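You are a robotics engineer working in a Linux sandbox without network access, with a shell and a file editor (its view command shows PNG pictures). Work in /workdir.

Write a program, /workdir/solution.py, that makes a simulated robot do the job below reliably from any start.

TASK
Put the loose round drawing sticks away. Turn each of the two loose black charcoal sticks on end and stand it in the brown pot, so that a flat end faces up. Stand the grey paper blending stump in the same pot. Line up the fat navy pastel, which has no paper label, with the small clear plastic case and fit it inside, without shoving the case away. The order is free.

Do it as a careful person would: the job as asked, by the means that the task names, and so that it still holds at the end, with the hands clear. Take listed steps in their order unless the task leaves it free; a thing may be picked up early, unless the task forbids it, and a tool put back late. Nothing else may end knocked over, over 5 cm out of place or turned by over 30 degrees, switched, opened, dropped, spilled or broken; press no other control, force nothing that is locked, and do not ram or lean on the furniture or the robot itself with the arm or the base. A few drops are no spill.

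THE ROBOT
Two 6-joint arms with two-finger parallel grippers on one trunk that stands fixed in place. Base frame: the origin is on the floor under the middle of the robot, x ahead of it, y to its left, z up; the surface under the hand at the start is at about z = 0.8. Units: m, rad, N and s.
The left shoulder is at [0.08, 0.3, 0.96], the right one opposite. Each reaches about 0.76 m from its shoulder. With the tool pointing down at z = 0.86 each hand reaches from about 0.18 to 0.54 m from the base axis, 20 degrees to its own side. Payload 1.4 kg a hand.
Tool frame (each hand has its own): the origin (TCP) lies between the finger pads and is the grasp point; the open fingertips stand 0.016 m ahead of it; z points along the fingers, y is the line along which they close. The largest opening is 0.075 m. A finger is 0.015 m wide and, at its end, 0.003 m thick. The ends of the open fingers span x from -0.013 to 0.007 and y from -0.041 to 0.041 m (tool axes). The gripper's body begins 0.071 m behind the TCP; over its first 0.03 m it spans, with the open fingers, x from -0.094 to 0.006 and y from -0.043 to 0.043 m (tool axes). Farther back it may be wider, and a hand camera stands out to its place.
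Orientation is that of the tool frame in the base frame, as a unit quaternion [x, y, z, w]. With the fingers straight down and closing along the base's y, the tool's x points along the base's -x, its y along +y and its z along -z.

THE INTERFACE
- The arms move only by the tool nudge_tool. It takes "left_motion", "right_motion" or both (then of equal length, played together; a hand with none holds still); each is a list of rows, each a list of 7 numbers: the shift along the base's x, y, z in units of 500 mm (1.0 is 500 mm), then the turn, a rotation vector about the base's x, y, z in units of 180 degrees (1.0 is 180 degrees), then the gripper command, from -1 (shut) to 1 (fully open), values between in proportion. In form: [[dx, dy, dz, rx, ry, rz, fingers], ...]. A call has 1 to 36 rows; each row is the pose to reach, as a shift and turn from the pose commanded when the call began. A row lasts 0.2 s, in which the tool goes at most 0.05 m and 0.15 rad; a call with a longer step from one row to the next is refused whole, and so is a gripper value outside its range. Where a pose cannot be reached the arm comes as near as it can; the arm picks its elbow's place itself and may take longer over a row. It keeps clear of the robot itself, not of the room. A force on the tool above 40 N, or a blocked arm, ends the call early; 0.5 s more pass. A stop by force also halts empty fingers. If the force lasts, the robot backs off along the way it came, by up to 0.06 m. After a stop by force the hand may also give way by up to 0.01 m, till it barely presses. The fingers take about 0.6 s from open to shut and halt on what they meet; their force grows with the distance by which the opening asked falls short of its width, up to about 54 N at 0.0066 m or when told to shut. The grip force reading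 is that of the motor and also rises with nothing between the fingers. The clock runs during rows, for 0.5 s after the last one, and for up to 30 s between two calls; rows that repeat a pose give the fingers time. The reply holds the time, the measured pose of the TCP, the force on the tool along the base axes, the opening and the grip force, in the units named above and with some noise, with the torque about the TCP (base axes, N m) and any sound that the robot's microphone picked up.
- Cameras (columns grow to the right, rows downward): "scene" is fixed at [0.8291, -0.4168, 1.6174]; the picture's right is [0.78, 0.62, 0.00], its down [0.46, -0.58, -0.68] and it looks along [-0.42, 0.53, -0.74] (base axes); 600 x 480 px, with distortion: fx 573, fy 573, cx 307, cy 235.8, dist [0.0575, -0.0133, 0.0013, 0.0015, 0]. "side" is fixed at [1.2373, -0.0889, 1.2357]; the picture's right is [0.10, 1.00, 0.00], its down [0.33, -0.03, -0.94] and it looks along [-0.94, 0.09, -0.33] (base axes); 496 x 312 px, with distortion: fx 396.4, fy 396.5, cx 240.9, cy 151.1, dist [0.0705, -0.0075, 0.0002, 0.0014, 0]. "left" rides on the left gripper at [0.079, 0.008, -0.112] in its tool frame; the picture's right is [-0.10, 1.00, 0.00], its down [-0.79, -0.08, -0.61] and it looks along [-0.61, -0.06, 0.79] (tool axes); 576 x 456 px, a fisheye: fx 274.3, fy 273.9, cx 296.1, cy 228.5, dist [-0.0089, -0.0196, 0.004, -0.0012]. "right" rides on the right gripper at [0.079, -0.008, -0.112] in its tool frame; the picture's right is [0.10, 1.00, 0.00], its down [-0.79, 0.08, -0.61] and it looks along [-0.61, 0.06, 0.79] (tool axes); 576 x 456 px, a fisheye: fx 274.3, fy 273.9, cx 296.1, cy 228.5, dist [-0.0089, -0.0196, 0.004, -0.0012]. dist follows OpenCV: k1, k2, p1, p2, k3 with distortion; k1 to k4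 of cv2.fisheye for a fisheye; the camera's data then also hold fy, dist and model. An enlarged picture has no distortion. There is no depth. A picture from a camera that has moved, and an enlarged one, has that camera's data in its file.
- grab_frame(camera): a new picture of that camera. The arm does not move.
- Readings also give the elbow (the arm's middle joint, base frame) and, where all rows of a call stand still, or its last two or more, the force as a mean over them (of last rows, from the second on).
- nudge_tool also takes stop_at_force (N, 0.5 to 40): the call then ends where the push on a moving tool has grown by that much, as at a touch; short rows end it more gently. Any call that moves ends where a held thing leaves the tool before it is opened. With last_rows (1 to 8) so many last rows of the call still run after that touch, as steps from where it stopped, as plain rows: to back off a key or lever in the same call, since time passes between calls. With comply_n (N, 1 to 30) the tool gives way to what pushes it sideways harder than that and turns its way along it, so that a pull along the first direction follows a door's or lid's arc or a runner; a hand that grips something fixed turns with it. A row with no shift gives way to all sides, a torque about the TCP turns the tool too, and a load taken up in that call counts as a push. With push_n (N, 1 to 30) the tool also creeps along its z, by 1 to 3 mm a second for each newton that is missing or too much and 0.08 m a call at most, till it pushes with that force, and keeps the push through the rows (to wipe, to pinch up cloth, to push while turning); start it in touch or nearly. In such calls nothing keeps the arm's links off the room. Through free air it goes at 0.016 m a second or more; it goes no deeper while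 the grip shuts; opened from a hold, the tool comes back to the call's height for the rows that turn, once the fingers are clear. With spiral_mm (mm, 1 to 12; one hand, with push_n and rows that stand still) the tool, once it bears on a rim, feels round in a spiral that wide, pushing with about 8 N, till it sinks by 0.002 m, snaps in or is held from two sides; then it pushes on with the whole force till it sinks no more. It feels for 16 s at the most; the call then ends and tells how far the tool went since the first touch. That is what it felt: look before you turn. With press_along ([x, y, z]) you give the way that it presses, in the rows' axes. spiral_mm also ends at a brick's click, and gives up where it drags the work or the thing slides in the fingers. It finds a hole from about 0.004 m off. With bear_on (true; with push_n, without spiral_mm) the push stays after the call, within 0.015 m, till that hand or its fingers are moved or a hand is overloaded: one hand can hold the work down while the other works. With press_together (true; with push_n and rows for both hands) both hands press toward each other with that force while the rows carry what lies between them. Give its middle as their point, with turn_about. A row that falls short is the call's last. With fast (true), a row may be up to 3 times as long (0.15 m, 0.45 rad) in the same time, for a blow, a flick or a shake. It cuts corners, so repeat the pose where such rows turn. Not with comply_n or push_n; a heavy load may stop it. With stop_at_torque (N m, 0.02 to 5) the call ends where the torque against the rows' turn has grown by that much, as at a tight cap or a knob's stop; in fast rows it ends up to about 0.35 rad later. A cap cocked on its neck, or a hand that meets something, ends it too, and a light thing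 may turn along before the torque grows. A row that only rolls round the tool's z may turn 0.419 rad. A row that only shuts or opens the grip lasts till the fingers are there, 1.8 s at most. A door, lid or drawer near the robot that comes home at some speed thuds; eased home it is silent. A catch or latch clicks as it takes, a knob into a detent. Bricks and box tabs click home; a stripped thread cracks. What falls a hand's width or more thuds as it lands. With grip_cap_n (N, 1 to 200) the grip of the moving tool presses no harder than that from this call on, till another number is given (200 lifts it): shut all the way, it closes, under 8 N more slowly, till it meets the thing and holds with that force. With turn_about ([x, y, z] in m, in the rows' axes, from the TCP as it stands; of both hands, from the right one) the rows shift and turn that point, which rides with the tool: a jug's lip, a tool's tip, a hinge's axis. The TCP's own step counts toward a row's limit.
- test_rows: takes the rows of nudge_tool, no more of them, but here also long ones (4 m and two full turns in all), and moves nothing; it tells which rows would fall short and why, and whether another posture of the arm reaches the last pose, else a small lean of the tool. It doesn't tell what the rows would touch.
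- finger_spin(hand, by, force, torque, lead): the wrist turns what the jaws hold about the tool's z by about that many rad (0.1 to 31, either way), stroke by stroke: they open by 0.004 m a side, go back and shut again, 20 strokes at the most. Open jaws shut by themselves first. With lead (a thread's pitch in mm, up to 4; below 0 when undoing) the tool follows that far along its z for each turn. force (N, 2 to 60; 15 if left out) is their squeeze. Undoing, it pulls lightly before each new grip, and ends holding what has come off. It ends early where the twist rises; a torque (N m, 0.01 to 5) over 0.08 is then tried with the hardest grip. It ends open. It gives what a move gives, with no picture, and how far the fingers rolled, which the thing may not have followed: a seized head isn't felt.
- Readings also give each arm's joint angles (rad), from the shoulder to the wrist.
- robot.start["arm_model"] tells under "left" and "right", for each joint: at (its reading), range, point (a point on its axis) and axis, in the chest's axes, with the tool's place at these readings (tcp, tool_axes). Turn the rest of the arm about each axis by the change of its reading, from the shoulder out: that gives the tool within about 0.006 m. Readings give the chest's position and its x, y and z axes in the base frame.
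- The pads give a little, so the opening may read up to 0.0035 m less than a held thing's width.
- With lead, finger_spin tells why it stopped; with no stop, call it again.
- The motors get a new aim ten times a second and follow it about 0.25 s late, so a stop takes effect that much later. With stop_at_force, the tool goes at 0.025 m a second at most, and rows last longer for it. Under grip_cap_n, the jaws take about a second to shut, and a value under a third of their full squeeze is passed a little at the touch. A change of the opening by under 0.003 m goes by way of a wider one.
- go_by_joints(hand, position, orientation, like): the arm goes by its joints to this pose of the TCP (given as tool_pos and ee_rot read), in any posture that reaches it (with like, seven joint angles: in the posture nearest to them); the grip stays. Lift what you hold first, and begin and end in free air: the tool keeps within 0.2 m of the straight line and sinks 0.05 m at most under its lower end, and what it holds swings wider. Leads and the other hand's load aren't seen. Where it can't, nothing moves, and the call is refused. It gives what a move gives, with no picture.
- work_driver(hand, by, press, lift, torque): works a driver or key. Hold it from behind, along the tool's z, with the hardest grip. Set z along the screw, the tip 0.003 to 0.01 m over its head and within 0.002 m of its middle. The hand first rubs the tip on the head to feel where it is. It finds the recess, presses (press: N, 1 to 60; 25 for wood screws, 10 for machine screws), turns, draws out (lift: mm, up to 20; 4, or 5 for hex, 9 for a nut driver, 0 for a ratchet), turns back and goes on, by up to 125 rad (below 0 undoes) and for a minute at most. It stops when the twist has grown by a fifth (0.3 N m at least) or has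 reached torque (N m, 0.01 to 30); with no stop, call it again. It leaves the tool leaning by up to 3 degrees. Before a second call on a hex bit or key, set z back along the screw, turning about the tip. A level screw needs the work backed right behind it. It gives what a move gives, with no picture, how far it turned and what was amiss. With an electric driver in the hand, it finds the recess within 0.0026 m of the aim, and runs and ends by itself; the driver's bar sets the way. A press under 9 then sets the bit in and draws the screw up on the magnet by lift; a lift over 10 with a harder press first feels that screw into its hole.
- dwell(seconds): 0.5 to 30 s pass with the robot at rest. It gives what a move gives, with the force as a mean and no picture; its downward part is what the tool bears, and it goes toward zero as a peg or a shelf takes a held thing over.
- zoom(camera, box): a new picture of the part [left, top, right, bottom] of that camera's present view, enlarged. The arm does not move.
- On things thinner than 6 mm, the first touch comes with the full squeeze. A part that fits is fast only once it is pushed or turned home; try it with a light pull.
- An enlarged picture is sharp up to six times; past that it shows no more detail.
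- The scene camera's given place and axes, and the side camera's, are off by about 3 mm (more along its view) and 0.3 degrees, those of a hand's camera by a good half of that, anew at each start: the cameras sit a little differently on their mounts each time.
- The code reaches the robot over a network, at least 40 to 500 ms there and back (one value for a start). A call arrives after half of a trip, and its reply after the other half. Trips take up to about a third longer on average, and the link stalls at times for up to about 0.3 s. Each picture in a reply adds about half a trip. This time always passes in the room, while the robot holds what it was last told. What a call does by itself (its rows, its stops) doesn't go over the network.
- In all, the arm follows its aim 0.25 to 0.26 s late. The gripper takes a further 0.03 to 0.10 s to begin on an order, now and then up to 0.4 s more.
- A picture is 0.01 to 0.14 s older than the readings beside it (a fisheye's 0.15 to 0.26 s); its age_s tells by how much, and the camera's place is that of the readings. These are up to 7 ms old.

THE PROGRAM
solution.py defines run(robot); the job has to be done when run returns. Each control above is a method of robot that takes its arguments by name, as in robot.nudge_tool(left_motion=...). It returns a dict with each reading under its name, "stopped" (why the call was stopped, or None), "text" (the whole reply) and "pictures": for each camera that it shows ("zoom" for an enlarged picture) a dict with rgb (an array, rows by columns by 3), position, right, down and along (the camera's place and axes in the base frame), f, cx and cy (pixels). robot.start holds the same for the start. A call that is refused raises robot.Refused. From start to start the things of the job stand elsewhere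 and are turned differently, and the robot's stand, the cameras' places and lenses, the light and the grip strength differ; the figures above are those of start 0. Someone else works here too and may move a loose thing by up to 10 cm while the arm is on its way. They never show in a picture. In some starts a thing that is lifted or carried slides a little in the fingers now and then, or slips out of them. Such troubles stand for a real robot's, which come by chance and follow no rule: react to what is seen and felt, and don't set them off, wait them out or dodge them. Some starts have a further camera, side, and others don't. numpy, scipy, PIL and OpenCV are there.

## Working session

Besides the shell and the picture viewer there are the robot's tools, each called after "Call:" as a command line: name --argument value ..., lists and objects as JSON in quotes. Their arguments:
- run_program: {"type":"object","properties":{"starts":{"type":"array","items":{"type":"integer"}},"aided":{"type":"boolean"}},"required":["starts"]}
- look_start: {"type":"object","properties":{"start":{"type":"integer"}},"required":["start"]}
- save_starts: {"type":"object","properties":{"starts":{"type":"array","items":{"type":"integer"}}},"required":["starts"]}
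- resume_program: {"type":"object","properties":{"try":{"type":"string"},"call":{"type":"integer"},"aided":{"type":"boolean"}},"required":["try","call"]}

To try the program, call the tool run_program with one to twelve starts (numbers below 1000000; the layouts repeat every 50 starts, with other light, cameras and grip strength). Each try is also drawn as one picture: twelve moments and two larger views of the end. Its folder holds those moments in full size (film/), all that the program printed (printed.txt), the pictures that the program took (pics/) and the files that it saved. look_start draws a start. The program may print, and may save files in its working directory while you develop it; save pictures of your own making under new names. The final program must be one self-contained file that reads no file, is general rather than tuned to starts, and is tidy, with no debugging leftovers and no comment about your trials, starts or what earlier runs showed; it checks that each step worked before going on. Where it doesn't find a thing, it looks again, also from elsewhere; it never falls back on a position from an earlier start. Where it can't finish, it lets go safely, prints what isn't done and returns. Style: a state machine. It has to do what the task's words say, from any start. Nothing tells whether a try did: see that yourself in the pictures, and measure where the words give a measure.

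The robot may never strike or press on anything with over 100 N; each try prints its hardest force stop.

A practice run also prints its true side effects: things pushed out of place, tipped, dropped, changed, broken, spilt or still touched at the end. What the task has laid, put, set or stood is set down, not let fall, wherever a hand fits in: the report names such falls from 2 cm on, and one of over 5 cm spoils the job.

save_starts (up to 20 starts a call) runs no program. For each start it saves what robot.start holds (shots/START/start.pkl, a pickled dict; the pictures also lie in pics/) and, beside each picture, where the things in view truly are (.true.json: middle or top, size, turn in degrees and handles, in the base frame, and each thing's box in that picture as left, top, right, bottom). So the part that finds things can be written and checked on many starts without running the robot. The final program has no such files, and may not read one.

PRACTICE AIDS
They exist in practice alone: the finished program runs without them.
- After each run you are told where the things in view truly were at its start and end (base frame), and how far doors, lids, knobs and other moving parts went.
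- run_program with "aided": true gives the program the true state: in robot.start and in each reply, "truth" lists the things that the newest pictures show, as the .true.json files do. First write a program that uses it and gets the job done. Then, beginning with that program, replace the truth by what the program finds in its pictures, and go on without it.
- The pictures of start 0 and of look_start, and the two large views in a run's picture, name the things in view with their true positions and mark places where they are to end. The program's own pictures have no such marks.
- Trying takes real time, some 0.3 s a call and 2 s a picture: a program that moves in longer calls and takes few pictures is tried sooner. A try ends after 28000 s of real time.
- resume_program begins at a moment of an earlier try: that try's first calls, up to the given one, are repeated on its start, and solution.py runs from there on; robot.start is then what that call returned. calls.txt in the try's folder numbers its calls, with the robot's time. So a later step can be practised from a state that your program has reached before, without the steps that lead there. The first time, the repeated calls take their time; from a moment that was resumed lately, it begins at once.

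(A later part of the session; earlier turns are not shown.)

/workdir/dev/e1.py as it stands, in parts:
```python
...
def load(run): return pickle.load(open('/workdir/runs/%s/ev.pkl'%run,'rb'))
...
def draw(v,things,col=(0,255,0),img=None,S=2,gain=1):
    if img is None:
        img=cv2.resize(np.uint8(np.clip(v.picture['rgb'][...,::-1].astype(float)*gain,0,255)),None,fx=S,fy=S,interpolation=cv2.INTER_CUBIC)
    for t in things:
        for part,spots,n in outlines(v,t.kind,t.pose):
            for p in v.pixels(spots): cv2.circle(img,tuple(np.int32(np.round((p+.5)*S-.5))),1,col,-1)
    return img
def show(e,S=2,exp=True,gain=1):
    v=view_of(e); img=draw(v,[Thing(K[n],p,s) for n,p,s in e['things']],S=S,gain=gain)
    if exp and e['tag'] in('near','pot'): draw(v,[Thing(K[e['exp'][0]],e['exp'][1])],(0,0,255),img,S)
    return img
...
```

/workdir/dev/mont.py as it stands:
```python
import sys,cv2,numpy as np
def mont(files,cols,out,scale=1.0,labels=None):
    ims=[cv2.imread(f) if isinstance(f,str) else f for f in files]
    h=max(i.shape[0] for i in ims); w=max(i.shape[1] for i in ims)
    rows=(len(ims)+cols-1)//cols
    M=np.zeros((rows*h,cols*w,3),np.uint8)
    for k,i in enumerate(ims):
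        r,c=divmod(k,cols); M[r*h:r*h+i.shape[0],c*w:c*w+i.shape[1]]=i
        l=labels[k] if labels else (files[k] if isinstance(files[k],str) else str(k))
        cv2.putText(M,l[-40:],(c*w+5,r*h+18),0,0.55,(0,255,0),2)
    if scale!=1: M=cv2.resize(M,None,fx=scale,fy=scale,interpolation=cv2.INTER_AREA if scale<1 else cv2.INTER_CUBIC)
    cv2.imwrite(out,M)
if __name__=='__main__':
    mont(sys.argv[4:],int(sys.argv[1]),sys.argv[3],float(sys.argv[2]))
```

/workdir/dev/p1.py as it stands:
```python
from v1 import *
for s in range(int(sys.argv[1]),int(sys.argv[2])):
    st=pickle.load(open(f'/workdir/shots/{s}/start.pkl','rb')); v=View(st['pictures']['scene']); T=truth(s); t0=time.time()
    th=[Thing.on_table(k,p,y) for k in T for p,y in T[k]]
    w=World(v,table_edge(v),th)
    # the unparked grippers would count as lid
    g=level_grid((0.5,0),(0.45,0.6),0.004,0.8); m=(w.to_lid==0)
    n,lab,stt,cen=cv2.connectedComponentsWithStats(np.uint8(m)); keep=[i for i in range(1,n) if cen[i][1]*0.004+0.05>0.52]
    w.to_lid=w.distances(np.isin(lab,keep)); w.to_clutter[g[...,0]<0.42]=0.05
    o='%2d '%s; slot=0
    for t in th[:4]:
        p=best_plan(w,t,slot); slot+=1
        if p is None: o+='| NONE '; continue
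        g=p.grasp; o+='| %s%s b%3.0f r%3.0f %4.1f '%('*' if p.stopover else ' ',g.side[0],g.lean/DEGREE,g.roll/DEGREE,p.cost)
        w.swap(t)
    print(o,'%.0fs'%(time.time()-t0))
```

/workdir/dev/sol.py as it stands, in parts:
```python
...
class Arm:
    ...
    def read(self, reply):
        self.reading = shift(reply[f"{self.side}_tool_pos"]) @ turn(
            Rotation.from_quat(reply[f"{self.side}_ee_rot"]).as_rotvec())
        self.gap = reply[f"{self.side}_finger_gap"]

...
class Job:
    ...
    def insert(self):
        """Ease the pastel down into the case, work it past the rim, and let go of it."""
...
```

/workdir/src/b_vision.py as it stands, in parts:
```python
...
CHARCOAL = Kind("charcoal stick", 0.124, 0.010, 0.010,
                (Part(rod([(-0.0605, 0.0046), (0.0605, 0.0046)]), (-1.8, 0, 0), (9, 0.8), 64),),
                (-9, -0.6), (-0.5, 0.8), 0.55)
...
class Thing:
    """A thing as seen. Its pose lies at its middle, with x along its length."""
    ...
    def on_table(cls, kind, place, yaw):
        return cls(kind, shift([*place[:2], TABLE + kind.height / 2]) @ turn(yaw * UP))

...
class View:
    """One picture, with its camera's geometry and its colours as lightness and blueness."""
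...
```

```bash
cd /workdir; sed -i 's/w=World(v,table_edge(v),th)/w=World(v,table_edge(v),th,[])/' dev/p1.py; (python3 dev/p1.py 0 25 > /tmp/pa.txt 2>&1 &  python3 dev/p1.py 25 50 > /tmp/pb.txt 2>&1; wait); cat /tmp/pa.txt /tmp/pb.txt | awk '/NONE|\*|Error| [5-9]\.[0-9] | [0-9][0-9]\.[0-9] /'
```

```text
 1 | *l b-20 r  3 14.9 |  r b 14 r  9  2.5 |  l b 14 r  0  0.6 |  r b  0 r  0  0.0  1s
 2 |  l b 18 r -3  0.7 |  l b 14 r  6  1.9 | *l b -5 r 15  8.2 | *r b 10 r  0  8.8  1s
 7 | *l b-10 r-15 10.3 |  l b 14 r-12  2.6 |  l b 14 r-12  2.6 |  r b  0 r  0  0.0  1s
 8 | *r b 10 r-18  6.7 |  l b 18 r  0  0.2 |  l b 18 r  0  0.2 |  r b  0 r  0  0.0  1s
 9 | *r b 10 r-12  5.9 |  l b 22 r  0  0.1 |  l b 22 r  0  0.0 |  r b  0 r  0  0.0  2s
10 | *l b-10 r 15 10.5 |  l b 14 r  0  0.6 |  l b 18 r  0  1.0 |  r b  0 r  0  0.0  2s
12 |  l b 14 r  0  0.6 |  r b 22 r -3  5.1 |  l b 18 r  0  1.0 |  r b  0 r  0  0.8  0s
13 | *l b  5 r  9  4.9 |  l b 18 r  0  0.4 |  l b 22 r  3  4.4 |  r b  0 r  0  0.0  2s
14 | *l b-25 r-15 19.1 |  r b 18 r -3  0.2 |  l b 18 r  0  1.0 |  r b  0 r  0  3.0  1s
21 | *r b-20 r-15 15.3 |  l b 22 r  0  0.0 |  l b 22 r  0  0.0 |  r b  0 r  0  0.0  1s
22 |  l b 18 r  0  0.6 |  l b 18 r  0  0.6 | *l b 10 r  0  4.7 |  l b -5 r  0  0.1  1s
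23 |  l b 22 r 18  6.6 |  l b 22 r -3  3.0 |  l b 18 r  0  1.8 |  r b  0 r  0  0.2  0s
25 |  r b 18 r-12  6.4 |  l b 14 r  3  0.9 |  r b 22 r  0  6.1 |  r b  0 r  0  0.0  0s
27 |  l b 22 r  0  0.0 | *r b  0 r -9  5.9 |  l b 22 r  0  0.0 |  r b  0 r  0  0.0  1s
30 |  l b 14 r-12  2.6 |  l b 22 r  0  0.0 |  l b 22 r  0  3.6 |  l b-25 r  0 15.6  1s
33 |  l b 22 r  0  0.0 |  l b 22 r  0  0.0 | *l b 10 r  0  4.0 |  r b  0 r  0  0.0  1s
37 |  l b 18 r  0  0.2 |  l b 14 r-12  2.7 | *r b  5 r -3  4.4 |  r b -5 r  0  1.5  1s
38 |  l b 22 r-15  5.2 |  r b 22 r  0  1.1 |  r b 22 r 12  1.6 |  r b  0 r  0  2.3  0s
39 | *r b -5 r -3  8.8 |  r b 18 r  0  4.3 |  l b 18 r  0  2.2 |  r b  0 r  0  0.0  1s
40 |  l b 18 r  0  0.6 | *l b  5 r  3  5.0 |  l b 18 r  0  0.6 |  r b  0 r  0  0.0  1s
43 | *l b 15 r -6  7.5 |  r b 14 r  0  1.0 | *l b 10 r  0  6.1 |  r b  0 r  0  0.0  2s
45 |  l b 18 r  0  2.2 |  l b 18 r  0  2.2 | *l b  5 r -6  6.7 |  r b-10 r  0  6.8  1s
48 |  l b 22 r -3  0.9 |  l b 22 r  0  0.1 | *l b 10 r -3  4.1 |  r b  5 r -3  0.7  1s
```

Call:
run_program --starts '[1,4,5,7,10,14,18,21]' --aided true

```text
start 1: the program ran to its end; ended at 319 s after 151 calls; force stops 0; side effects: none; picture: runs/012_start1/film.png
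truly, at the start (base frame, m): charcoal stick middle [0.568, 0.087, 0.805], turned 169.0 degrees; brush water pot middle [0.75, 0.021, 0.842], turned 144.0 degrees; charcoal stick middle [0.537, -0.037, 0.805], turned 128.0 degrees; paper blending stump middle [0.468, 0.15, 0.807], turned 94.0 degrees; fat pastel middle [0.377, 0.007, 0.811], turned 63.0 degrees; clear case top [0.455, -0.234, 0.804], turned 172.0 degrees; clear pastel case middle [0.455, -0.234, 0.813], turned 172.0 degrees; blue working pastel middle [0.694, 0.249, 0.812], turned -7.0 degrees; red working pastel middle [0.706, 0.285, 0.812], turned -1.0 degrees; pastel dish middle [0.7, 0.23, 0.807], turned -94.0 degrees; yellow working pastel middle [0.706, 0.213, 0.812], turned -1.0 degrees; green working pastel middle [0.694, 0.177, 0.812], turned -7.0 degrees; square pastel middle [0.66, -0.504, 0.815], turned -90.0 degrees; square pastel middle [0.68, -0.504, 0.815], turned -89.0 degrees; sanguine pastel pencil middle [0.74, 0.42, 0.804], turned -2.0 degrees; square pastel middle [0.66, -0.551, 0.815], turned -90.0 degrees
truly, at the end (base frame, m): charcoal stick middle [0.758, 0.028, 0.866], turned -117.0 degrees; brush water pot middle [0.75, 0.021, 0.842], turned 144.0 degrees; charcoal stick middle [0.728, 0.021, 0.863], turned 131.0 degrees; paper blending stump middle [0.742, 0.009, 0.866], turned -100.0 degrees; fat pastel middle [0.455, -0.228, 0.815], turned -8.0 degrees; clear case top [0.456, -0.23, 0.804], turned 172.0 degrees; clear pastel case middle [0.456, -0.23, 0.813], turned 172.0 degrees
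Everything is put away.
ap gr st ap gr st ap gr al in ap gr la ap gr st t=313

start 4: the program ran to its end; ended at 297 s after 142 calls; force stops 0; side effects: none; picture: runs/012_start4/film.png
truly, at the start (base frame, m): charcoal stick middle [0.501, 0.004, 0.805], turned -92.0 degrees; brush water pot middle [0.709, 0.017, 0.842], turned 154.0 degrees; charcoal stick middle [0.368, 0.191, 0.805], turned -161.0 degrees; paper blending stump middle [0.331, 0.088, 0.807], turned 166.0 degrees; fat pastel middle [0.402, -0.021, 0.811], turned -64.0 degrees; clear case top [0.362, -0.195, 0.804], turned 17.0 degrees; clear pastel case middle [0.362, -0.195, 0.813], turned 17.0 degrees; blue working pastel middle [0.594, 0.249, 0.812], turned -7.0 degrees; red working pastel middle [0.606, 0.285, 0.812], turned -1.0 degrees; pastel dish middle [0.6, 0.23, 0.807], turned -94.0 degrees; yellow working pastel middle [0.606, 0.213, 0.812], turned -1.0 degrees; green working pastel middle [0.594, 0.177, 0.812], turned -7.0 degrees; square pastel middle [0.56, -0.504, 0.815], turned -90.0 degrees; sanguine pastel pencil middle [0.64, 0.42, 0.804], turned -2.0 degrees; square pastel middle [0.58, -0.504, 0.815], turned -89.0 degrees; square pastel middle [0.6, -0.503, 0.815], turned -90.0 degrees
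truly, at the end (base frame, m): charcoal stick middle [0.728, 0.011, 0.862], turned -155.0 degrees; brush water pot middle [0.709, 0.017, 0.842], turned 154.0 degrees; charcoal stick middle [0.7, 0.004, 0.861], turned 47.0 degrees; paper blending stump middle [0.724, 0.022, 0.875], turned 136.0 degrees; fat pastel middle [0.361, -0.195, 0.815], turned -163.0 degrees; clear case top [0.363, -0.196, 0.804], turned 18.0 degrees; clear pastel case middle [0.363, -0.196, 0.813], turned 18.0 degrees; square pastel middle [0.56, -0.504, 0.815], turned -90.0 degrees; square pastel middle [0.56, -0.551, 0.815], turned -90.0 degrees; square pastel middle [0.58, -0.504, 0.815], turned -89.0 degrees; square pastel middle [0.56, -0.598, 0.815], turned -89.0 degrees; square pastel middle [0.58, -0.55, 0.815], turned -90.0 degrees; square pastel middle [0.6, -0.503, 0.815], turned -90.0 degrees; square pastel middle [0.58, -0.598, 0.814], turned -90.0 degrees; square pastel middle [0.56, -0.644, 0.815], turned -90.0 degrees; square pastel middle [0.6, -0.55, 0.815], turned -90.0 degrees
Everything is put away.
ap gr st ap gr st ap gr st ap gr al in t=291

start 5: the program ran to its end; ended at 245 s after 122 calls; force stops 0; side effects: none; picture: runs/012_start5/film.png
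truly, at the start (base frame, m): charcoal stick middle [0.437, 0.13, 0.805], turned 73.0 degrees; brush water pot middle [0.698, 0.048, 0.842], turned 16.0 degrees; charcoal stick middle [0.356, 0.084, 0.805], turned 92.0 degrees; paper blending stump middle [0.264, 0.046, 0.807], turned 135.0 degrees; fat pastel middle [0.26, -0.17, 0.811], turned 100.0 degrees; clear case top [0.385, -0.053, 0.804], turned 54.0 degrees; blue working pastel middle [0.544, 0.299, 0.812], turned -7.0 degrees; pastel dish middle [0.55, 0.28, 0.807], turned -94.0 degrees; red working pastel middle [0.556, 0.335, 0.812], turned -1.0 degrees; yellow working pastel middle [0.556, 0.263, 0.812], turned -1.0 degrees; green working pastel middle [0.544, 0.227, 0.812], turned -7.0 degrees; square pastel middle [0.51, -0.454, 0.815], turned -90.0 degrees; square pastel middle [0.53, -0.454, 0.815], turned -89.0 degrees; square pastel middle [0.55, -0.453, 0.815], turned -90.0 degrees; square pastel middle [0.51, -0.501, 0.815], turned -90.0 degrees; square pastel middle [0.57, -0.453, 0.815], turned -90.0 degrees
truly, at the end (base frame, m): charcoal stick middle [0.696, 0.029, 0.863], turned 109.0 degrees; brush water pot middle [0.698, 0.048, 0.842], turned 16.0 degrees; charcoal stick middle [0.718, 0.058, 0.863], turned 78.0 degrees; paper blending stump middle [0.707, 0.069, 0.873], turned -105.0 degrees; fat pastel middle [0.383, -0.05, 0.815], turned 57.0 degrees; clear case top [0.386, -0.047, 0.804], turned 57.0 degrees; square pastel middle [0.51, -0.454, 0.815], turned -90.0 degrees; square pastel middle [0.51, -0.501, 0.815], turned -90.0 degrees; square pastel middle [0.51, -0.548, 0.815], turned -89.0 degrees; square pastel middle [0.53, -0.454, 0.815], turned -89.0 degrees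; square pastel middle [0.53, -0.5, 0.815], turned -90.0 degrees; square pastel middle [0.51, -0.594, 0.815], turned -90.0 degrees; square pastel middle [0.53, -0.548, 0.814], turned -90.0 degrees; square pastel middle [0.55, -0.453, 0.815], turned -90.0 degrees; square pastel middle [0.55, -0.5, 0.815], turned -90.0 degrees; square pastel middle [0.53, -0.595, 0.814], turned -90.0 degrees
Everything is put away.
ap gr st ap gr st ap gr st ap gr al in t=239

start 7: the program ran to its end; ended at 454 s after 205 calls; force stops 0; side effects: none; picture: runs/012_start7/film.png
truly, at the start (base frame, m): charcoal stick middle [0.555, 0.069, 0.805], turned -60.0 degrees; brush water pot middle [0.746, 0.13, 0.842], turned -1.0 degrees; charcoal stick middle [0.439, 0.251, 0.805], turned 138.0 degrees; paper blending stump middle [0.353, 0.04, 0.807], turned 102.0 degrees; fat pastel middle [0.429, -0.019, 0.811], turned 3.0 degrees; clear case top [0.458, -0.249, 0.804], turned -25.0 degrees; clear pastel case middle [0.458, -0.249, 0.813], turned -25.0 degrees; blue working pastel middle [0.644, 0.299, 0.812], turned -7.0 degrees; green working pastel middle [0.644, 0.227, 0.812], turned -7.0 degrees; pastel dish middle [0.65, 0.28, 0.807], turned -94.0 degrees; red working pastel middle [0.656, 0.335, 0.812], turned -1.0 degrees; yellow working pastel middle [0.656, 0.263, 0.812], turned -1.0 degrees; square pastel middle [0.61, -0.454, 0.815], turned -90.0 degrees; square pastel middle [0.63, -0.454, 0.815], turned -89.0 degrees; square pastel middle [0.61, -0.501, 0.815], turned -90.0 degrees; square pastel middle [0.65, -0.453, 0.815], turned -90.0 degrees
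truly, at the end (base frame, m): charcoal stick middle [0.749, 0.109, 0.864], turned 95.0 degrees; brush water pot middle [0.746, 0.13, 0.842], turned -1.0 degrees; charcoal stick middle [0.762, 0.151, 0.866], turned -159.0 degrees; paper blending stump middle [0.75, 0.134, 0.876], turned -85.0 degrees; fat pastel middle [0.457, -0.249, 0.815], turned -24.0 degrees; clear case top [0.458, -0.25, 0.804], turned -24.0 degrees; clear pastel case middle [0.458, -0.25, 0.813], turned -24.0 degrees; square pastel middle [0.61, -0.454, 0.815], turned -90.0 degrees; square pastel middle [0.61, -0.501, 0.815], turned -90.0 degrees; square pastel middle [0.61, -0.548, 0.815], turned -89.0 degrees; square pastel middle [0.61, -0.594, 0.815], turned -90.0 degrees; square pastel middle [0.63, -0.454, 0.815], turned -89.0 degrees; square pastel middle [0.63, -0.5, 0.815], turned -90.0 degrees; square pastel middle [0.63, -0.548, 0.814], turned -90.0 degrees
Everything is put away.
ap gr st ap ap gr la ap gr st ap gr la ap gr al in ap gr la ap gr st ap t=447

start 10: the program ran to its end; ended at 323 s after 157 calls; force stops 0; side effects: none; picture: runs/012_start10/film.png
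truly, at the start (base frame, m): charcoal stick middle [0.531, 0.038, 0.805], turned -177.0 degrees; brush water pot middle [0.734, -0.023, 0.842], turned 50.0 degrees; charcoal stick middle [0.48, 0.141, 0.805], turned 90.0 degrees; paper blending stump middle [0.334, 0.115, 0.807], turned -85.0 degrees; fat pastel middle [0.351, -0.088, 0.811], turned -22.0 degrees; clear case top [0.379, -0.192, 0.804], turned 43.0 degrees; clear pastel case middle [0.379, -0.192, 0.813], turned 43.0 degrees; blue working pastel middle [0.644, 0.299, 0.812], turned -7.0 degrees; pastel dish middle [0.65, 0.28, 0.807], turned -94.0 degrees; green working pastel middle [0.644, 0.227, 0.812], turned -7.0 degrees; red working pastel middle [0.656, 0.335, 0.812], turned -1.0 degrees; square pastel middle [0.61, -0.454, 0.815], turned -90.0 degrees; yellow working pastel middle [0.656, 0.263, 0.812], turned -1.0 degrees; square pastel middle [0.63, -0.454, 0.815], turned -89.0 degrees; square pastel middle [0.61, -0.501, 0.815], turned -90.0 degrees; square pastel middle [0.65, -0.453, 0.815], turned -90.0 degrees
truly, at the end (base frame, m): charcoal stick middle [0.755, -0.014, 0.865], turned 175.0 degrees; brush water pot middle [0.734, -0.023, 0.842], turned 50.0 degrees; charcoal stick middle [0.752, -0.035, 0.863], turned 23.0 degrees; paper blending stump middle [0.723, -0.032, 0.866], turned -164.0 degrees; fat pastel middle [0.378, -0.195, 0.815], turned -136.0 degrees; clear case top [0.378, -0.195, 0.804], turned 44.0 degrees; clear pastel case middle [0.378, -0.195, 0.813], turned 44.0 degrees; square pastel middle [0.61, -0.454, 0.815], turned -90.0 degrees; square pastel middle [0.61, -0.501, 0.815], turned -90.0 degrees; square pastel middle [0.61, -0.548, 0.815], turned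 -89.0 degrees; square pastel middle [0.63, -0.454, 0.815], turned -89.0 degrees; square pastel middle [0.61, -0.594, 0.815], turned -90.0 degrees; square pastel middle [0.63, -0.5, 0.815], turned -90.0 degrees; square pastel middle [0.63, -0.548, 0.814], turned -90.0 degrees; square pastel middle [0.61, -0.642, 0.815], turned -90.0 degrees; square pastel middle [0.65, -0.453, 0.815], turned -90.0 degrees
Everything is put away.
ap gr st ap gr st ap gr al in ap gr la ap gr st t=315

start 14: the program ran to its end; ended at 406 s after 187 calls; force stops 0; side effects: none; picture: runs/012_start14/film.png
truly, at the start (base frame, m): charcoal stick middle [0.597, 0.037, 0.805], turned -58.0 degrees; brush water pot middle [0.735, -0.016, 0.842], turned 10.0 degrees; charcoal stick middle [0.517, -0.016, 0.805], turned -77.0 degrees; paper blending stump middle [0.383, -0.033, 0.807], turned -103.0 degrees; fat pastel middle [0.466, -0.137, 0.811], turned -8.0 degrees; clear case top [0.452, -0.248, 0.804], turned -32.0 degrees; clear pastel case middle [0.452, -0.248, 0.813], turned -32.0 degrees; blue working pastel middle [0.694, 0.249, 0.812], turned -7.0 degrees; red working pastel middle [0.706, 0.285, 0.812], turned -1.0 degrees; pastel dish middle [0.7, 0.23, 0.807], turned -94.0 degrees; yellow working pastel middle [0.706, 0.213, 0.812], turned -1.0 degrees; green working pastel middle [0.694, 0.177, 0.812], turned -7.0 degrees; square pastel middle [0.66, -0.504, 0.815], turned -90.0 degrees; square pastel middle [0.68, -0.504, 0.815], turned -89.0 degrees; sanguine pastel pencil middle [0.74, 0.42, 0.804], turned -2.0 degrees; square pastel middle [0.66, -0.551, 0.815], turned -90.0 degrees
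truly, at the end (base frame, m): charcoal stick middle [0.741, -0.007, 0.866], turned 6.0 degrees; brush water pot middle [0.735, -0.016, 0.842], turned 10.0 degrees; charcoal stick middle [0.743, 0.006, 0.866], turned 84.0 degrees; paper blending stump middle [0.726, -0.026, 0.866], turned 29.0 degrees; fat pastel middle [0.449, -0.253, 0.815], turned -34.0 degrees; clear case top [0.45, -0.252, 0.804], turned -33.0 degrees; clear pastel case middle [0.45, -0.252, 0.813], turned -33.0 degrees
Everything is put away.
ap gr st ap gr al in ap gr st ap gr ap gr la ap gr st re st t=398

start 18: the program ran to its end; ended at 355 s after 167 calls; force stops 0; side effects: none; picture: runs/012_start18/film.png
truly, at the start (base frame, m): charcoal stick middle [0.516, 0.151, 0.805], turned 85.0 degrees; brush water pot middle [0.652, 0.037, 0.842], turned -104.0 degrees; charcoal stick middle [0.357, 0.218, 0.805], turned -68.0 degrees; paper blending stump middle [0.365, 0.063, 0.807], turned 6.0 degrees; fat pastel middle [0.386, -0.064, 0.811], turned -140.0 degrees; clear case top [0.536, 0.014, 0.804], turned 6.0 degrees; square pastel middle [0.61, -0.404, 0.815], turned -90.0 degrees; green working pastel middle [0.644, 0.277, 0.812], turned -7.0 degrees; blue working pastel middle [0.644, 0.349, 0.812], turned -7.0 degrees; pastel dish middle [0.65, 0.33, 0.807], turned -94.0 degrees; yellow working pastel middle [0.656, 0.313, 0.812], turned -1.0 degrees; square pastel middle [0.61, -0.451, 0.815], turned -90.0 degrees; red working pastel middle [0.656, 0.385, 0.812], turned -1.0 degrees; square pastel middle [0.63, -0.45, 0.815], turned -90.0 degrees; square pastel middle [0.61, -0.498, 0.815], turned -89.0 degrees; square pastel middle [0.63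, -0.498, 0.814], turned -90.0 degrees
truly, at the end (base frame, m): charcoal stick middle [0.651, 0.025, 0.859], turned -69.0 degrees; brush water pot middle [0.652, 0.037, 0.842], turned -104.0 degrees; charcoal stick middle [0.657, 0.058, 0.865], turned 75.0 degrees; paper blending stump middle [0.676, 0.038, 0.875], turned -170.0 degrees; fat pastel middle [0.556, 0.016, 0.815], turned -173.0 degrees; clear case top [0.535, 0.012, 0.804], turned 7.0 degrees; square pastel middle [0.61, -0.451, 0.815], turned -90.0 degrees; square pastel middle [0.61, -0.498, 0.815], turned -89.0 degrees; square pastel middle [0.61, -0.404, 0.815], turned -90.0 degrees; square pastel middle [0.63, -0.45, 0.815], turned -90.0 degrees; square pastel middle [0.63, -0.498, 0.814], turned -90.0 degrees; square pastel middle [0.63, -0.404, 0.815], turned -89.0 degrees
STOP 70 stopped in row 6 (left hand): the held thing left the tool; the commanded pose i
Everything is put away.
ap gr st ap gr st ap gr ap ap gr la ap gr st ap gr al in t=348

start 21: the program ran to its end; ended at 318 s after 167 calls; force stops 0; side effects: none; picture: runs/012_start21/film.png
truly, at the start (base frame, m): charcoal stick middle [0.559, 0.004, 0.805], turned 176.0 degrees; brush water pot middle [0.714, 0.004, 0.842], turned -12.0 degrees; charcoal stick middle [0.534, 0.113, 0.805], turned 50.0 degrees; paper blending stump middle [0.371, -0.051, 0.807], turned 72.0 degrees; fat pastel middle [0.453, -0.158, 0.811], turned -81.0 degrees; clear case top [0.482, -0.273, 0.804], turned -29.0 degrees; clear pastel case middle [0.482, -0.273, 0.813], turned -29.0 degrees; blue working pastel middle [0.694, 0.249, 0.812], turned -7.0 degrees; red working pastel middle [0.706, 0.285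, 0.812], turned -1.0 degrees; pastel dish middle [0.7, 0.23, 0.807], turned -94.0 degrees; yellow working pastel middle [0.706, 0.213, 0.812], turned -1.0 degrees; green working pastel middle [0.694, 0.177, 0.812], turned -7.0 degrees; square pastel middle [0.66, -0.504, 0.815], turned -90.0 degrees; square pastel middle [0.68, -0.504, 0.815], turned -89.0 degrees; sanguine pastel pencil middle [0.74, 0.42, 0.804], turned -2.0 degrees; square pastel middle [0.66, -0.551, 0.815], turned -90.0 degrees
truly, at the end (base frame, m): charcoal stick middle [0.703, 0.02, 0.863], turned 151.0 degrees; brush water pot middle [0.714, 0.004, 0.842], turned -12.0 degrees; charcoal stick middle [0.719, 0.018, 0.86], turned -68.0 degrees; paper blending stump middle [0.71, -0.016, 0.872], turned -90.0 degrees; fat pastel middle [0.481, -0.27, 0.815], turned -32.0 degrees; clear case top [0.483, -0.272, 0.804], turned -31.0 degrees; clear pastel case middle [0.483, -0.272, 0.813], turned -31.0 degrees
Everything is put away.
ap gr st ap gr al in ap gr st ap gr la ap gr st t=312
```

```bash
cd /workdir; cat > dev/s1.py <<'E'
import sys,re,glob
for a in sys.argv[1:]:
  for run in sorted(glob.glob('/workdir/runs/%s*'%a),key=lambda r:(r.split('_')[0],int(r.split('start')[1]))):
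    L=open(run+'/log.txt').read().split('\n'); o=run.split('/')[-1]+': '; st=''
    for i,l in enumerate(L):
        if re.match('[A-Z]+ #',l): st=l.split()[0]
        if st=='STAND' and l.startswith('  pot'): o+='p'+(re.findall(r' s(0\.\d+)',l) or ['None'])[0][1:]+' '
        if st=='STAND' and 'lower' in l: o+='L%s/f%s '%(l.split()[3],(re.findall(r' f(\d+)',l) or ['?'])[0])
        if st=='INSERT' and 'GAUGE' in l: o+='G%s(%s) '%(','.join('%.0f'%float(x) for x in l.split()[1].split(',')[1:]),','.join(l.split()[3].split(',')[1:]) if 'true' in l else '')
        if st=='INSERT' and 'fingers' in l and ' 63 ' in l: o+='rel%s '%(re.findall(r'T\[na \S+,(\d+)',l) or ['?'])[0]
        if 'STOPPED' in l: o+='STOP@%s '%st
        if 'near' in l and 'None' in l: o+='None@%s '%st
        if 'touch' in l and 'False' in l: o+='touchFalse '
        if 'gained False' in l: o+='NOGAIN '
        if 'Traceback' in l: o+='CRASH '
    print(o)
E
python3 dev/s1.py 012; python3 dev/c1.py 012 2>&1 | head -9
```

```text
012_start1: p.71 L4.7/f804 p.76 L0.7/f803 G1,14(0,16) G1,10(1,13) G2,12(1,14) G3,13(1,14) rel829 p.70 L0.1/f804 
012_start4: p.77 L1.4/f806 p.78 L3.6/f804 p.60 L1.2/f811 G1,15(-1,15) G1,16(-1,15) G1,14(-1,13) G1,12(-1,12) rel827 
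012_start5: p.62 L-1.0/f804 p.63 L1.4/f805 p.71 L-3.0/f803 G1,12(0,13) G1,1(0,1) rel823 
012_start7: p.67 L-0.6/f807 None@APPROACH p.80 L-0.7/f805 G0,15(-1,15) G-1,14(-2,15) G-4,11(-3,15) G-0,15(-1,15) rel830 p.59 L-0.5/f804 None@APPROACH 
012_start10: p.72 L-0.7/f804 p.52 L-0.2/f803 G-1,10(-1,12) G3,5(2,5) rel824 p.75 L0.4/f804 
012_start14: p.79 L0.6/f804 G-0,12(3,17) G-1,6(1,9) rel825 p.50 L3.2/f804 p.73 L85.4/f915 p.78 L-0.3/f810 
012_start18: p.76 L1.7/f805 p.66 L-2.7/f808 STOP@GRIP None@APPROACH p.56 L0.8/f804 G2,15(-0,16) G-1,22(-3,23) G-1,20(-3,21) G-1,15(-3,16) rel837 None@INSERT 
012_start21: p.77 L-0.3/f806 G1,17(-1,15) G1,16(-1,14) G3,4(0,1) rel817 p.60 L0.0/f803 p.70 L0.8/f804 
012_start1 7 med [-1.  -0.2 -1.7  1.2  2. ] sd [0.9 0.9 1.1 0.9 1. ] s [0.63 0.73] hi [ 0.9 -1.6 -1.3  0.4]
012_start10 6 med [ 0.9  1.  -0.4  0.4  1. ] sd [0.5 0.7 0.5 1.  1.2] s [0.75 0.88] hi [0.2 1.5 0.8 0.7]
012_start14 4 med [ 0.9 -1.6 -4.6  2.1 -0.5] sd [0.7 0.5 1.  0.3 0.6] s [0.69 0.77] hi [-2.  -3.4 -6.6  3.5]
012_start18 7 med [-1.6  1.3 -0.5  1.4  1.8] sd [0.4 0.5 0.7 1.  0.1] s [0.73 0.89] hi 
012_start21 6 med [ 0.5  2.1  1.8  2.1 -1. ] sd [0.3 0.4 0.8 0.6 0.4] s [0.64 0.73] hi [-0.3 -2.3 -2.8  1.9]
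012_start4 7 med [ 0.9  1.9  0.9 -1.1  0.8] sd [0.4 0.1 0.2 1.2 0.6] s [0.72 0.95] hi [-0.8  1.1 -0.1  0.8]
012_start5 4 med [-0.3  0.3 -0.7 -0.9  2. ] sd [0.7 0.4 0.7 0.6 0.6] s [0.73 0.84] hi [ 0.9  0.   0.5 -2.4]
012_start7 6 med [0.3 1.6 0.7 1.3 2.4] sd [0.6 1.3 1.6 0.5 0.7] s [0.67 0.76] hi [1.3 3.3 0.7 1.4]
mean [ 0.1  0.8 -0.6  0.8] sd [0.9 1.2 1.8 1.2]
```

```bash
cd /workdir; f(){ grep -v -E "spot (po|na|cl)|edge|CHOOSE" runs/012_start$1/log.txt | cut -c1-165; }; echo 7; f 7 | grep -n -A22 -m1 "gained" ; f 7 | tail -22; echo 14; f 14 | tail -62 | head -48
```

```text
7
25:  gained True
26-  spot ch ch 555,78,805 y120 s0.94
27-  spot bl bl 353,50,807 y102 s0.90
28-  plan bl 353,50,807 y102 s0.90 left b14 r-9 cost 1.9 
29-APPROACH #32 t=62
30-  swing #33 l True to 361,6,863 miss 0.4,2.7,-5.5 gap38.0
31-  near #34 None d   T[bl 396,-23,807 y99 t115 f798]
32-SURVEY #34 t=76
33-  swing #35 l True to 220,470,950 miss 0.8,-4.2,4.6 gap38.0
34-  spot ch ch 555,78,805 y120 s0.94
35-  spot bl bl 396,-13,807 y100 s0.73
36-  plan ch 555,78,805 y120 s0.94 left b-10 r-15 cost 9.9 via ch 490,90,805 y90 s0.00
37-APPROACH #39 t=84
38-  swing #40 l True to 551,78,863 miss 1.3,2.7,4.1 gap34.0
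39-  near #41 ch 551,74,807 y121 s0.97 d -3.7,-4.0,2.1  T[ch 555,69,805 y-60 t0 f800]
40-GRIP #41 t=100
41-  touch #43 True misread 1.0 miss -1.4,-2.3,-3.2
42-  near #44 ch 550,71,805 y121 s0.98 d -0.6,-2.5,0.0  T[ch 555,69,805 y-60 t0 f800]
43-  touch #46 True misread 0.1 miss -1.7,0.6,-3.4
44-  near #47 ch 550,71,806 y121 s0.97 d -0.4,0.0,0.8  T[ch 555,69,805 y-60 t0 f800]
45-  fingers #48 0 gap 8.7 at 549,68,819  =>  T[ch 554,68,805 y-60 t25 f798] T[po 746,130,842 y-1 t0]
46-LAY #49 t=113
47-  swing #50 l True to 490,92,862 miss -1.2,1.6,-6.3 gap8.7
  held #178 40.9,0.0,27.6 -> 40.9,0.0,27.6 b22->22 s0.00  true-in-tool 39,2,27 wt1  T[bl 389,2,852 y76 t52 f841]
  swing #179 l True to 663,215,1027 miss 0.5,2.6,-5.1 gap13.2
  held #180 40.9,0.0,27.6 -> 41.3,-0.3,27.0 b22->22 s0.74  true-in-tool 38,1,25 wt77  T[bl 661,213,987 y-21 t84 f914]
  pot #180 po 743,131,839 y0 s0.59 d -3,-8,-3 tilt [0. 0.]  T[po 746,130,842 y-1 t0]
  go #181 miss 0.3,-2.6,17.8  T[bl 742,138,957 y-116 t92 f884] T[po 746,130,842 y-1 t0]
  lower #190 left -0.5  T[bl 750,134,876 y-86 t91 f804] T[po 746,130,842 y-1 t0]
  fingers #191 38 gap 38.2 at 742,130,920  T[bl 750,134,876 y-86 t91 f804] T[po 746,130,842 y-1 t0] =>  T[bl 750,134,876 y-85 t91 f804] T[po 746,130,842 y-1 t0]
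  go #192 miss -1.8,4.0,16.5  T[bl 750,134,876 y-85 t91 f804] T[po 746,130,842 y-1 t0]
SURVEY #192 t=420
  swing #193 l True to 220,470,950 miss 1.1,-1.3,-10.2 gap38.2
  gained True
  spot ch ch 569,-491,805 y90 s0.84
  spot bl 
  plan ch 569,-491,805 y90 s0.84 right b10 r6 cost 6.9 via ch 390,-120,805 y-120 s0.00
APPROACH #198 t=425
  swing #199 r True to 568,-489,862 miss -0.4,0.8,-3.2 gap34.0
  near #200 None d   T[ch 749,109,864 y95 t109 f804]
SURVEY #200 t=440
  swing #201 r True to 220,-470,950 miss -0.5,-0.2,3.8 gap37.0
  spot ch 
  spot bl 
FINISH #205 t=447
14
  near #108 ch 599,25,803 y123 s0.89 d -3.6,-0.3,-2.1  T[ch 597,37,805 y-58 t0 f800]
  fingers #109 0 gap 0.0 at 604,26,827  =>  T[ch 601,40,805 y-63 t119 f798] T[po 735,-16,842 y10 t0]
  fingers #110 34 gap 33.8 at 610,29,827  T[ch 601,40,805 y-63 t119 f798] T[po 735,-16,842 y10 t0] =>  T[ch 592,33,805 y-60 t117 f798] T[po 735,-16,842 y10 t0]
SURVEY #110 t=240
  swing #112 l True to 220,470,950 miss -0.6,5.9,-2.4 gap37.1
  spot ch ch 586,33,805 y121 s0.90
  spot bl 
  plan ch 586,33,805 y121 s0.90 left b-20 r-18 cost 17.4 via ch 467,30,805 y105 s0.00
APPROACH #117 t=248
  swing #118 l True to 581,35,864 miss 1.5,-0.8,7.6 gap34.0
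  near #119 ch 595,15,805 y122 s0.90 d 9.2,-18.2,0.0  T[ch 584,32,805 y-59 t117 f798]
GRIP #119 t=263
  touch #122 True misread 11.9 miss -1.7,0.2,-6.3
  near #123 ch 583,22,809 y123 s0.89 d -12.1,7.1,4.1  T[ch 586,32,805 y-58 t141 f798]
  touch #126 True misread 8.0 miss 14.5,-9.7,-3.3
  near #127 ch 584,23,814 y123 s0.79 d 1.5,0.9,8.7  T[ch 586,32,805 y-58 t141 f798]
  touch #130 True misread 10.5 miss -13.7,10.6,-4.4
  near #131 ch 585,23,811 y124 s0.95 d 0.5,0.4,5.6  T[ch 586,32,805 y-58 t141 f798]
  fingers #132 0 gap 8.6 at 599,9,820  =>  T[ch 593,36,805 y-58 t31 f798] T[po 735,-16,842 y10 t0]
LAY #133 t=287
  swing #134 l True to 466,34,862 miss 0.2,-0.5,10.3 gap8.6
  touch #137 True misread 12.7 miss -1.5,0.0,-0.3
  fingers #138 34 gap 33.7 at 467,34,817  T[ch 464,59,808 y-75 t8 f799] T[po 735,-16,842 y10 t0] =>  T[ch 464,59,805 y-75 t8 f799] T[po 735,-16,842 y10 t0]
SURVEY #139 t=300
  swing #140 l True to 220,470,950 miss -3.1,0.4,-10.8 gap37.6
  spot ch ch 466,61,805 y104 s0.90
  spot bl 
  plan ch 466,61,805 y104 s0.90 right b18 r0 cost 0.2 
APPROACH #145 t=306
  swing #146 r True to 478,12,862 miss -0.8,2.3,-4.6 gap34.6
  near #147 ch 461,67,812 y107 s0.97 d -5.1,6.0,7.0  T[ch 464,59,805 y-75 t8 f799]
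GRIP #147 t=321
  touch #150 True misread 3.9 miss -2.4,-0.2,-0.3
  near #151 ch 457,67,808 y107 s0.93 d -3.3,0.6,3.0  T[ch 464,59,805 y-75 t8 f799]
  touch #153 True misread 3.4 miss 2.8,0.2,-0.4
  near #154 ch 458,68,808 y107 s0.98 d 0.6,0.6,3.0  T[ch 464,59,805 y-75 t8 f799]
  fingers #155 0 gap 8.8 at 478,22,816  =>  T[ch 470,63,805 y-76 t122 f798] T[po 735,-16,842 y10 t0]
STAND #156 t=338
  held #157 43.3,0.0,28.1 -> 46.4,0.5,30.0 b19->20 s0.81  true-in-tool 35,4,26 wt2  T[ch 457,60,835 y-75 t119 f827]
  swing #158 r True to 625,-2,1022 miss -2.0,-0.7,-1.1 gap8.8
  held #159 46.4,0.5,30.0 -> 45.9,2.0,29.4 b20->20 s0.76  true-in-tool 52,-2,29 wt74  T[ch 622,-5,964 y15 t102 f903]
  pot #159 po 737,-11,859 y0 s0.73 d 1,4,16 tilt [-3.5  1.9]  T[po 735,-16,842 y10 t0]
  go #160 miss -1.2,-2.1,8.3  T[ch 727,-11,958 y-100 t91 f896] T[po 735,-16,842 y10 t0]
  lower #163 left 85.4  T[ch 730,-11,978 y-108 t91 f915] T[po 735,-16,842 y10 t0]
  go #164 miss -33.3,11.9,10.1  T[ch 659,-13,999 y15 t97 f937] T[po 735,-16,842 y10 t0]
RELOCATE #164 t=356
  swing #165 r True to 478,12,872 miss -1.2,0.6,0.5 gap8.8
STAND #167 t=362
```

```bash
cd /workdir; grep -h "held #" runs/01[02]_start*/log.txt | grep -v "T\[na" | awk '{for(i=1;i<=NF;i++) if($i~/^s0/) printf "%s ",substr($i,3)}'; cat > /tmp/t1.py <<'E'
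import sys; sys.path.insert(0,'/workdir/dev')
from e1 import *
ev=load('012_start7'); ims=[]
for e in ev:
    n=e.get('pic',{}).get('n')
    if n==178: ims.append(show(e,S=1.5)[:480,130:730])
    if n==47: ims.append(show(dict(e,things=[]),S=1.5,exp=False)[:480,130:730])
    if n==194: ims.append(draw(View(e['pic']),[Thing.on_table(CHARCOAL,[.569,-.491],np.pi/2)],S=1))
    if n==195: ims.append(draw(View(e['pic']),[],S=1))
ims=[cv2.resize(i,(600,480)) for i in ims]
mont(ims,2,'/tmp/e.png',1.2)
E
python3 /tmp/t1.py
```

```text
.76 .69 .72 .75 .67 .73 .70 .60 .00 .78 .74 .79 .77 .00 .75 .74 .67 .73 .00 .63 .65 .81 .74 .79 .80 .73 .79 .00 .67 .51 .61 .00 .76 .70 .74 .80 .71 .67 .81 .71 .76 .81 .72 .71 .79 .70 .69 .79 .68 .69 .00 .00 .00 .80 .75 .78 .76 .66 .70 .82 .78 .57 .68 .81 .76 .79 .00 .65 .67 .82 .80 .81 .76 .00 .74 .81 .76 .80 .77 .79 .57 .79 .76 .00 .68 .80 .71 .52 .73 .80 .74 .79 .80 .80 .77 .00 .71 .80 .76 .81 .73 .00 .00 .81 .70 .80 .76 .00 .74 
```

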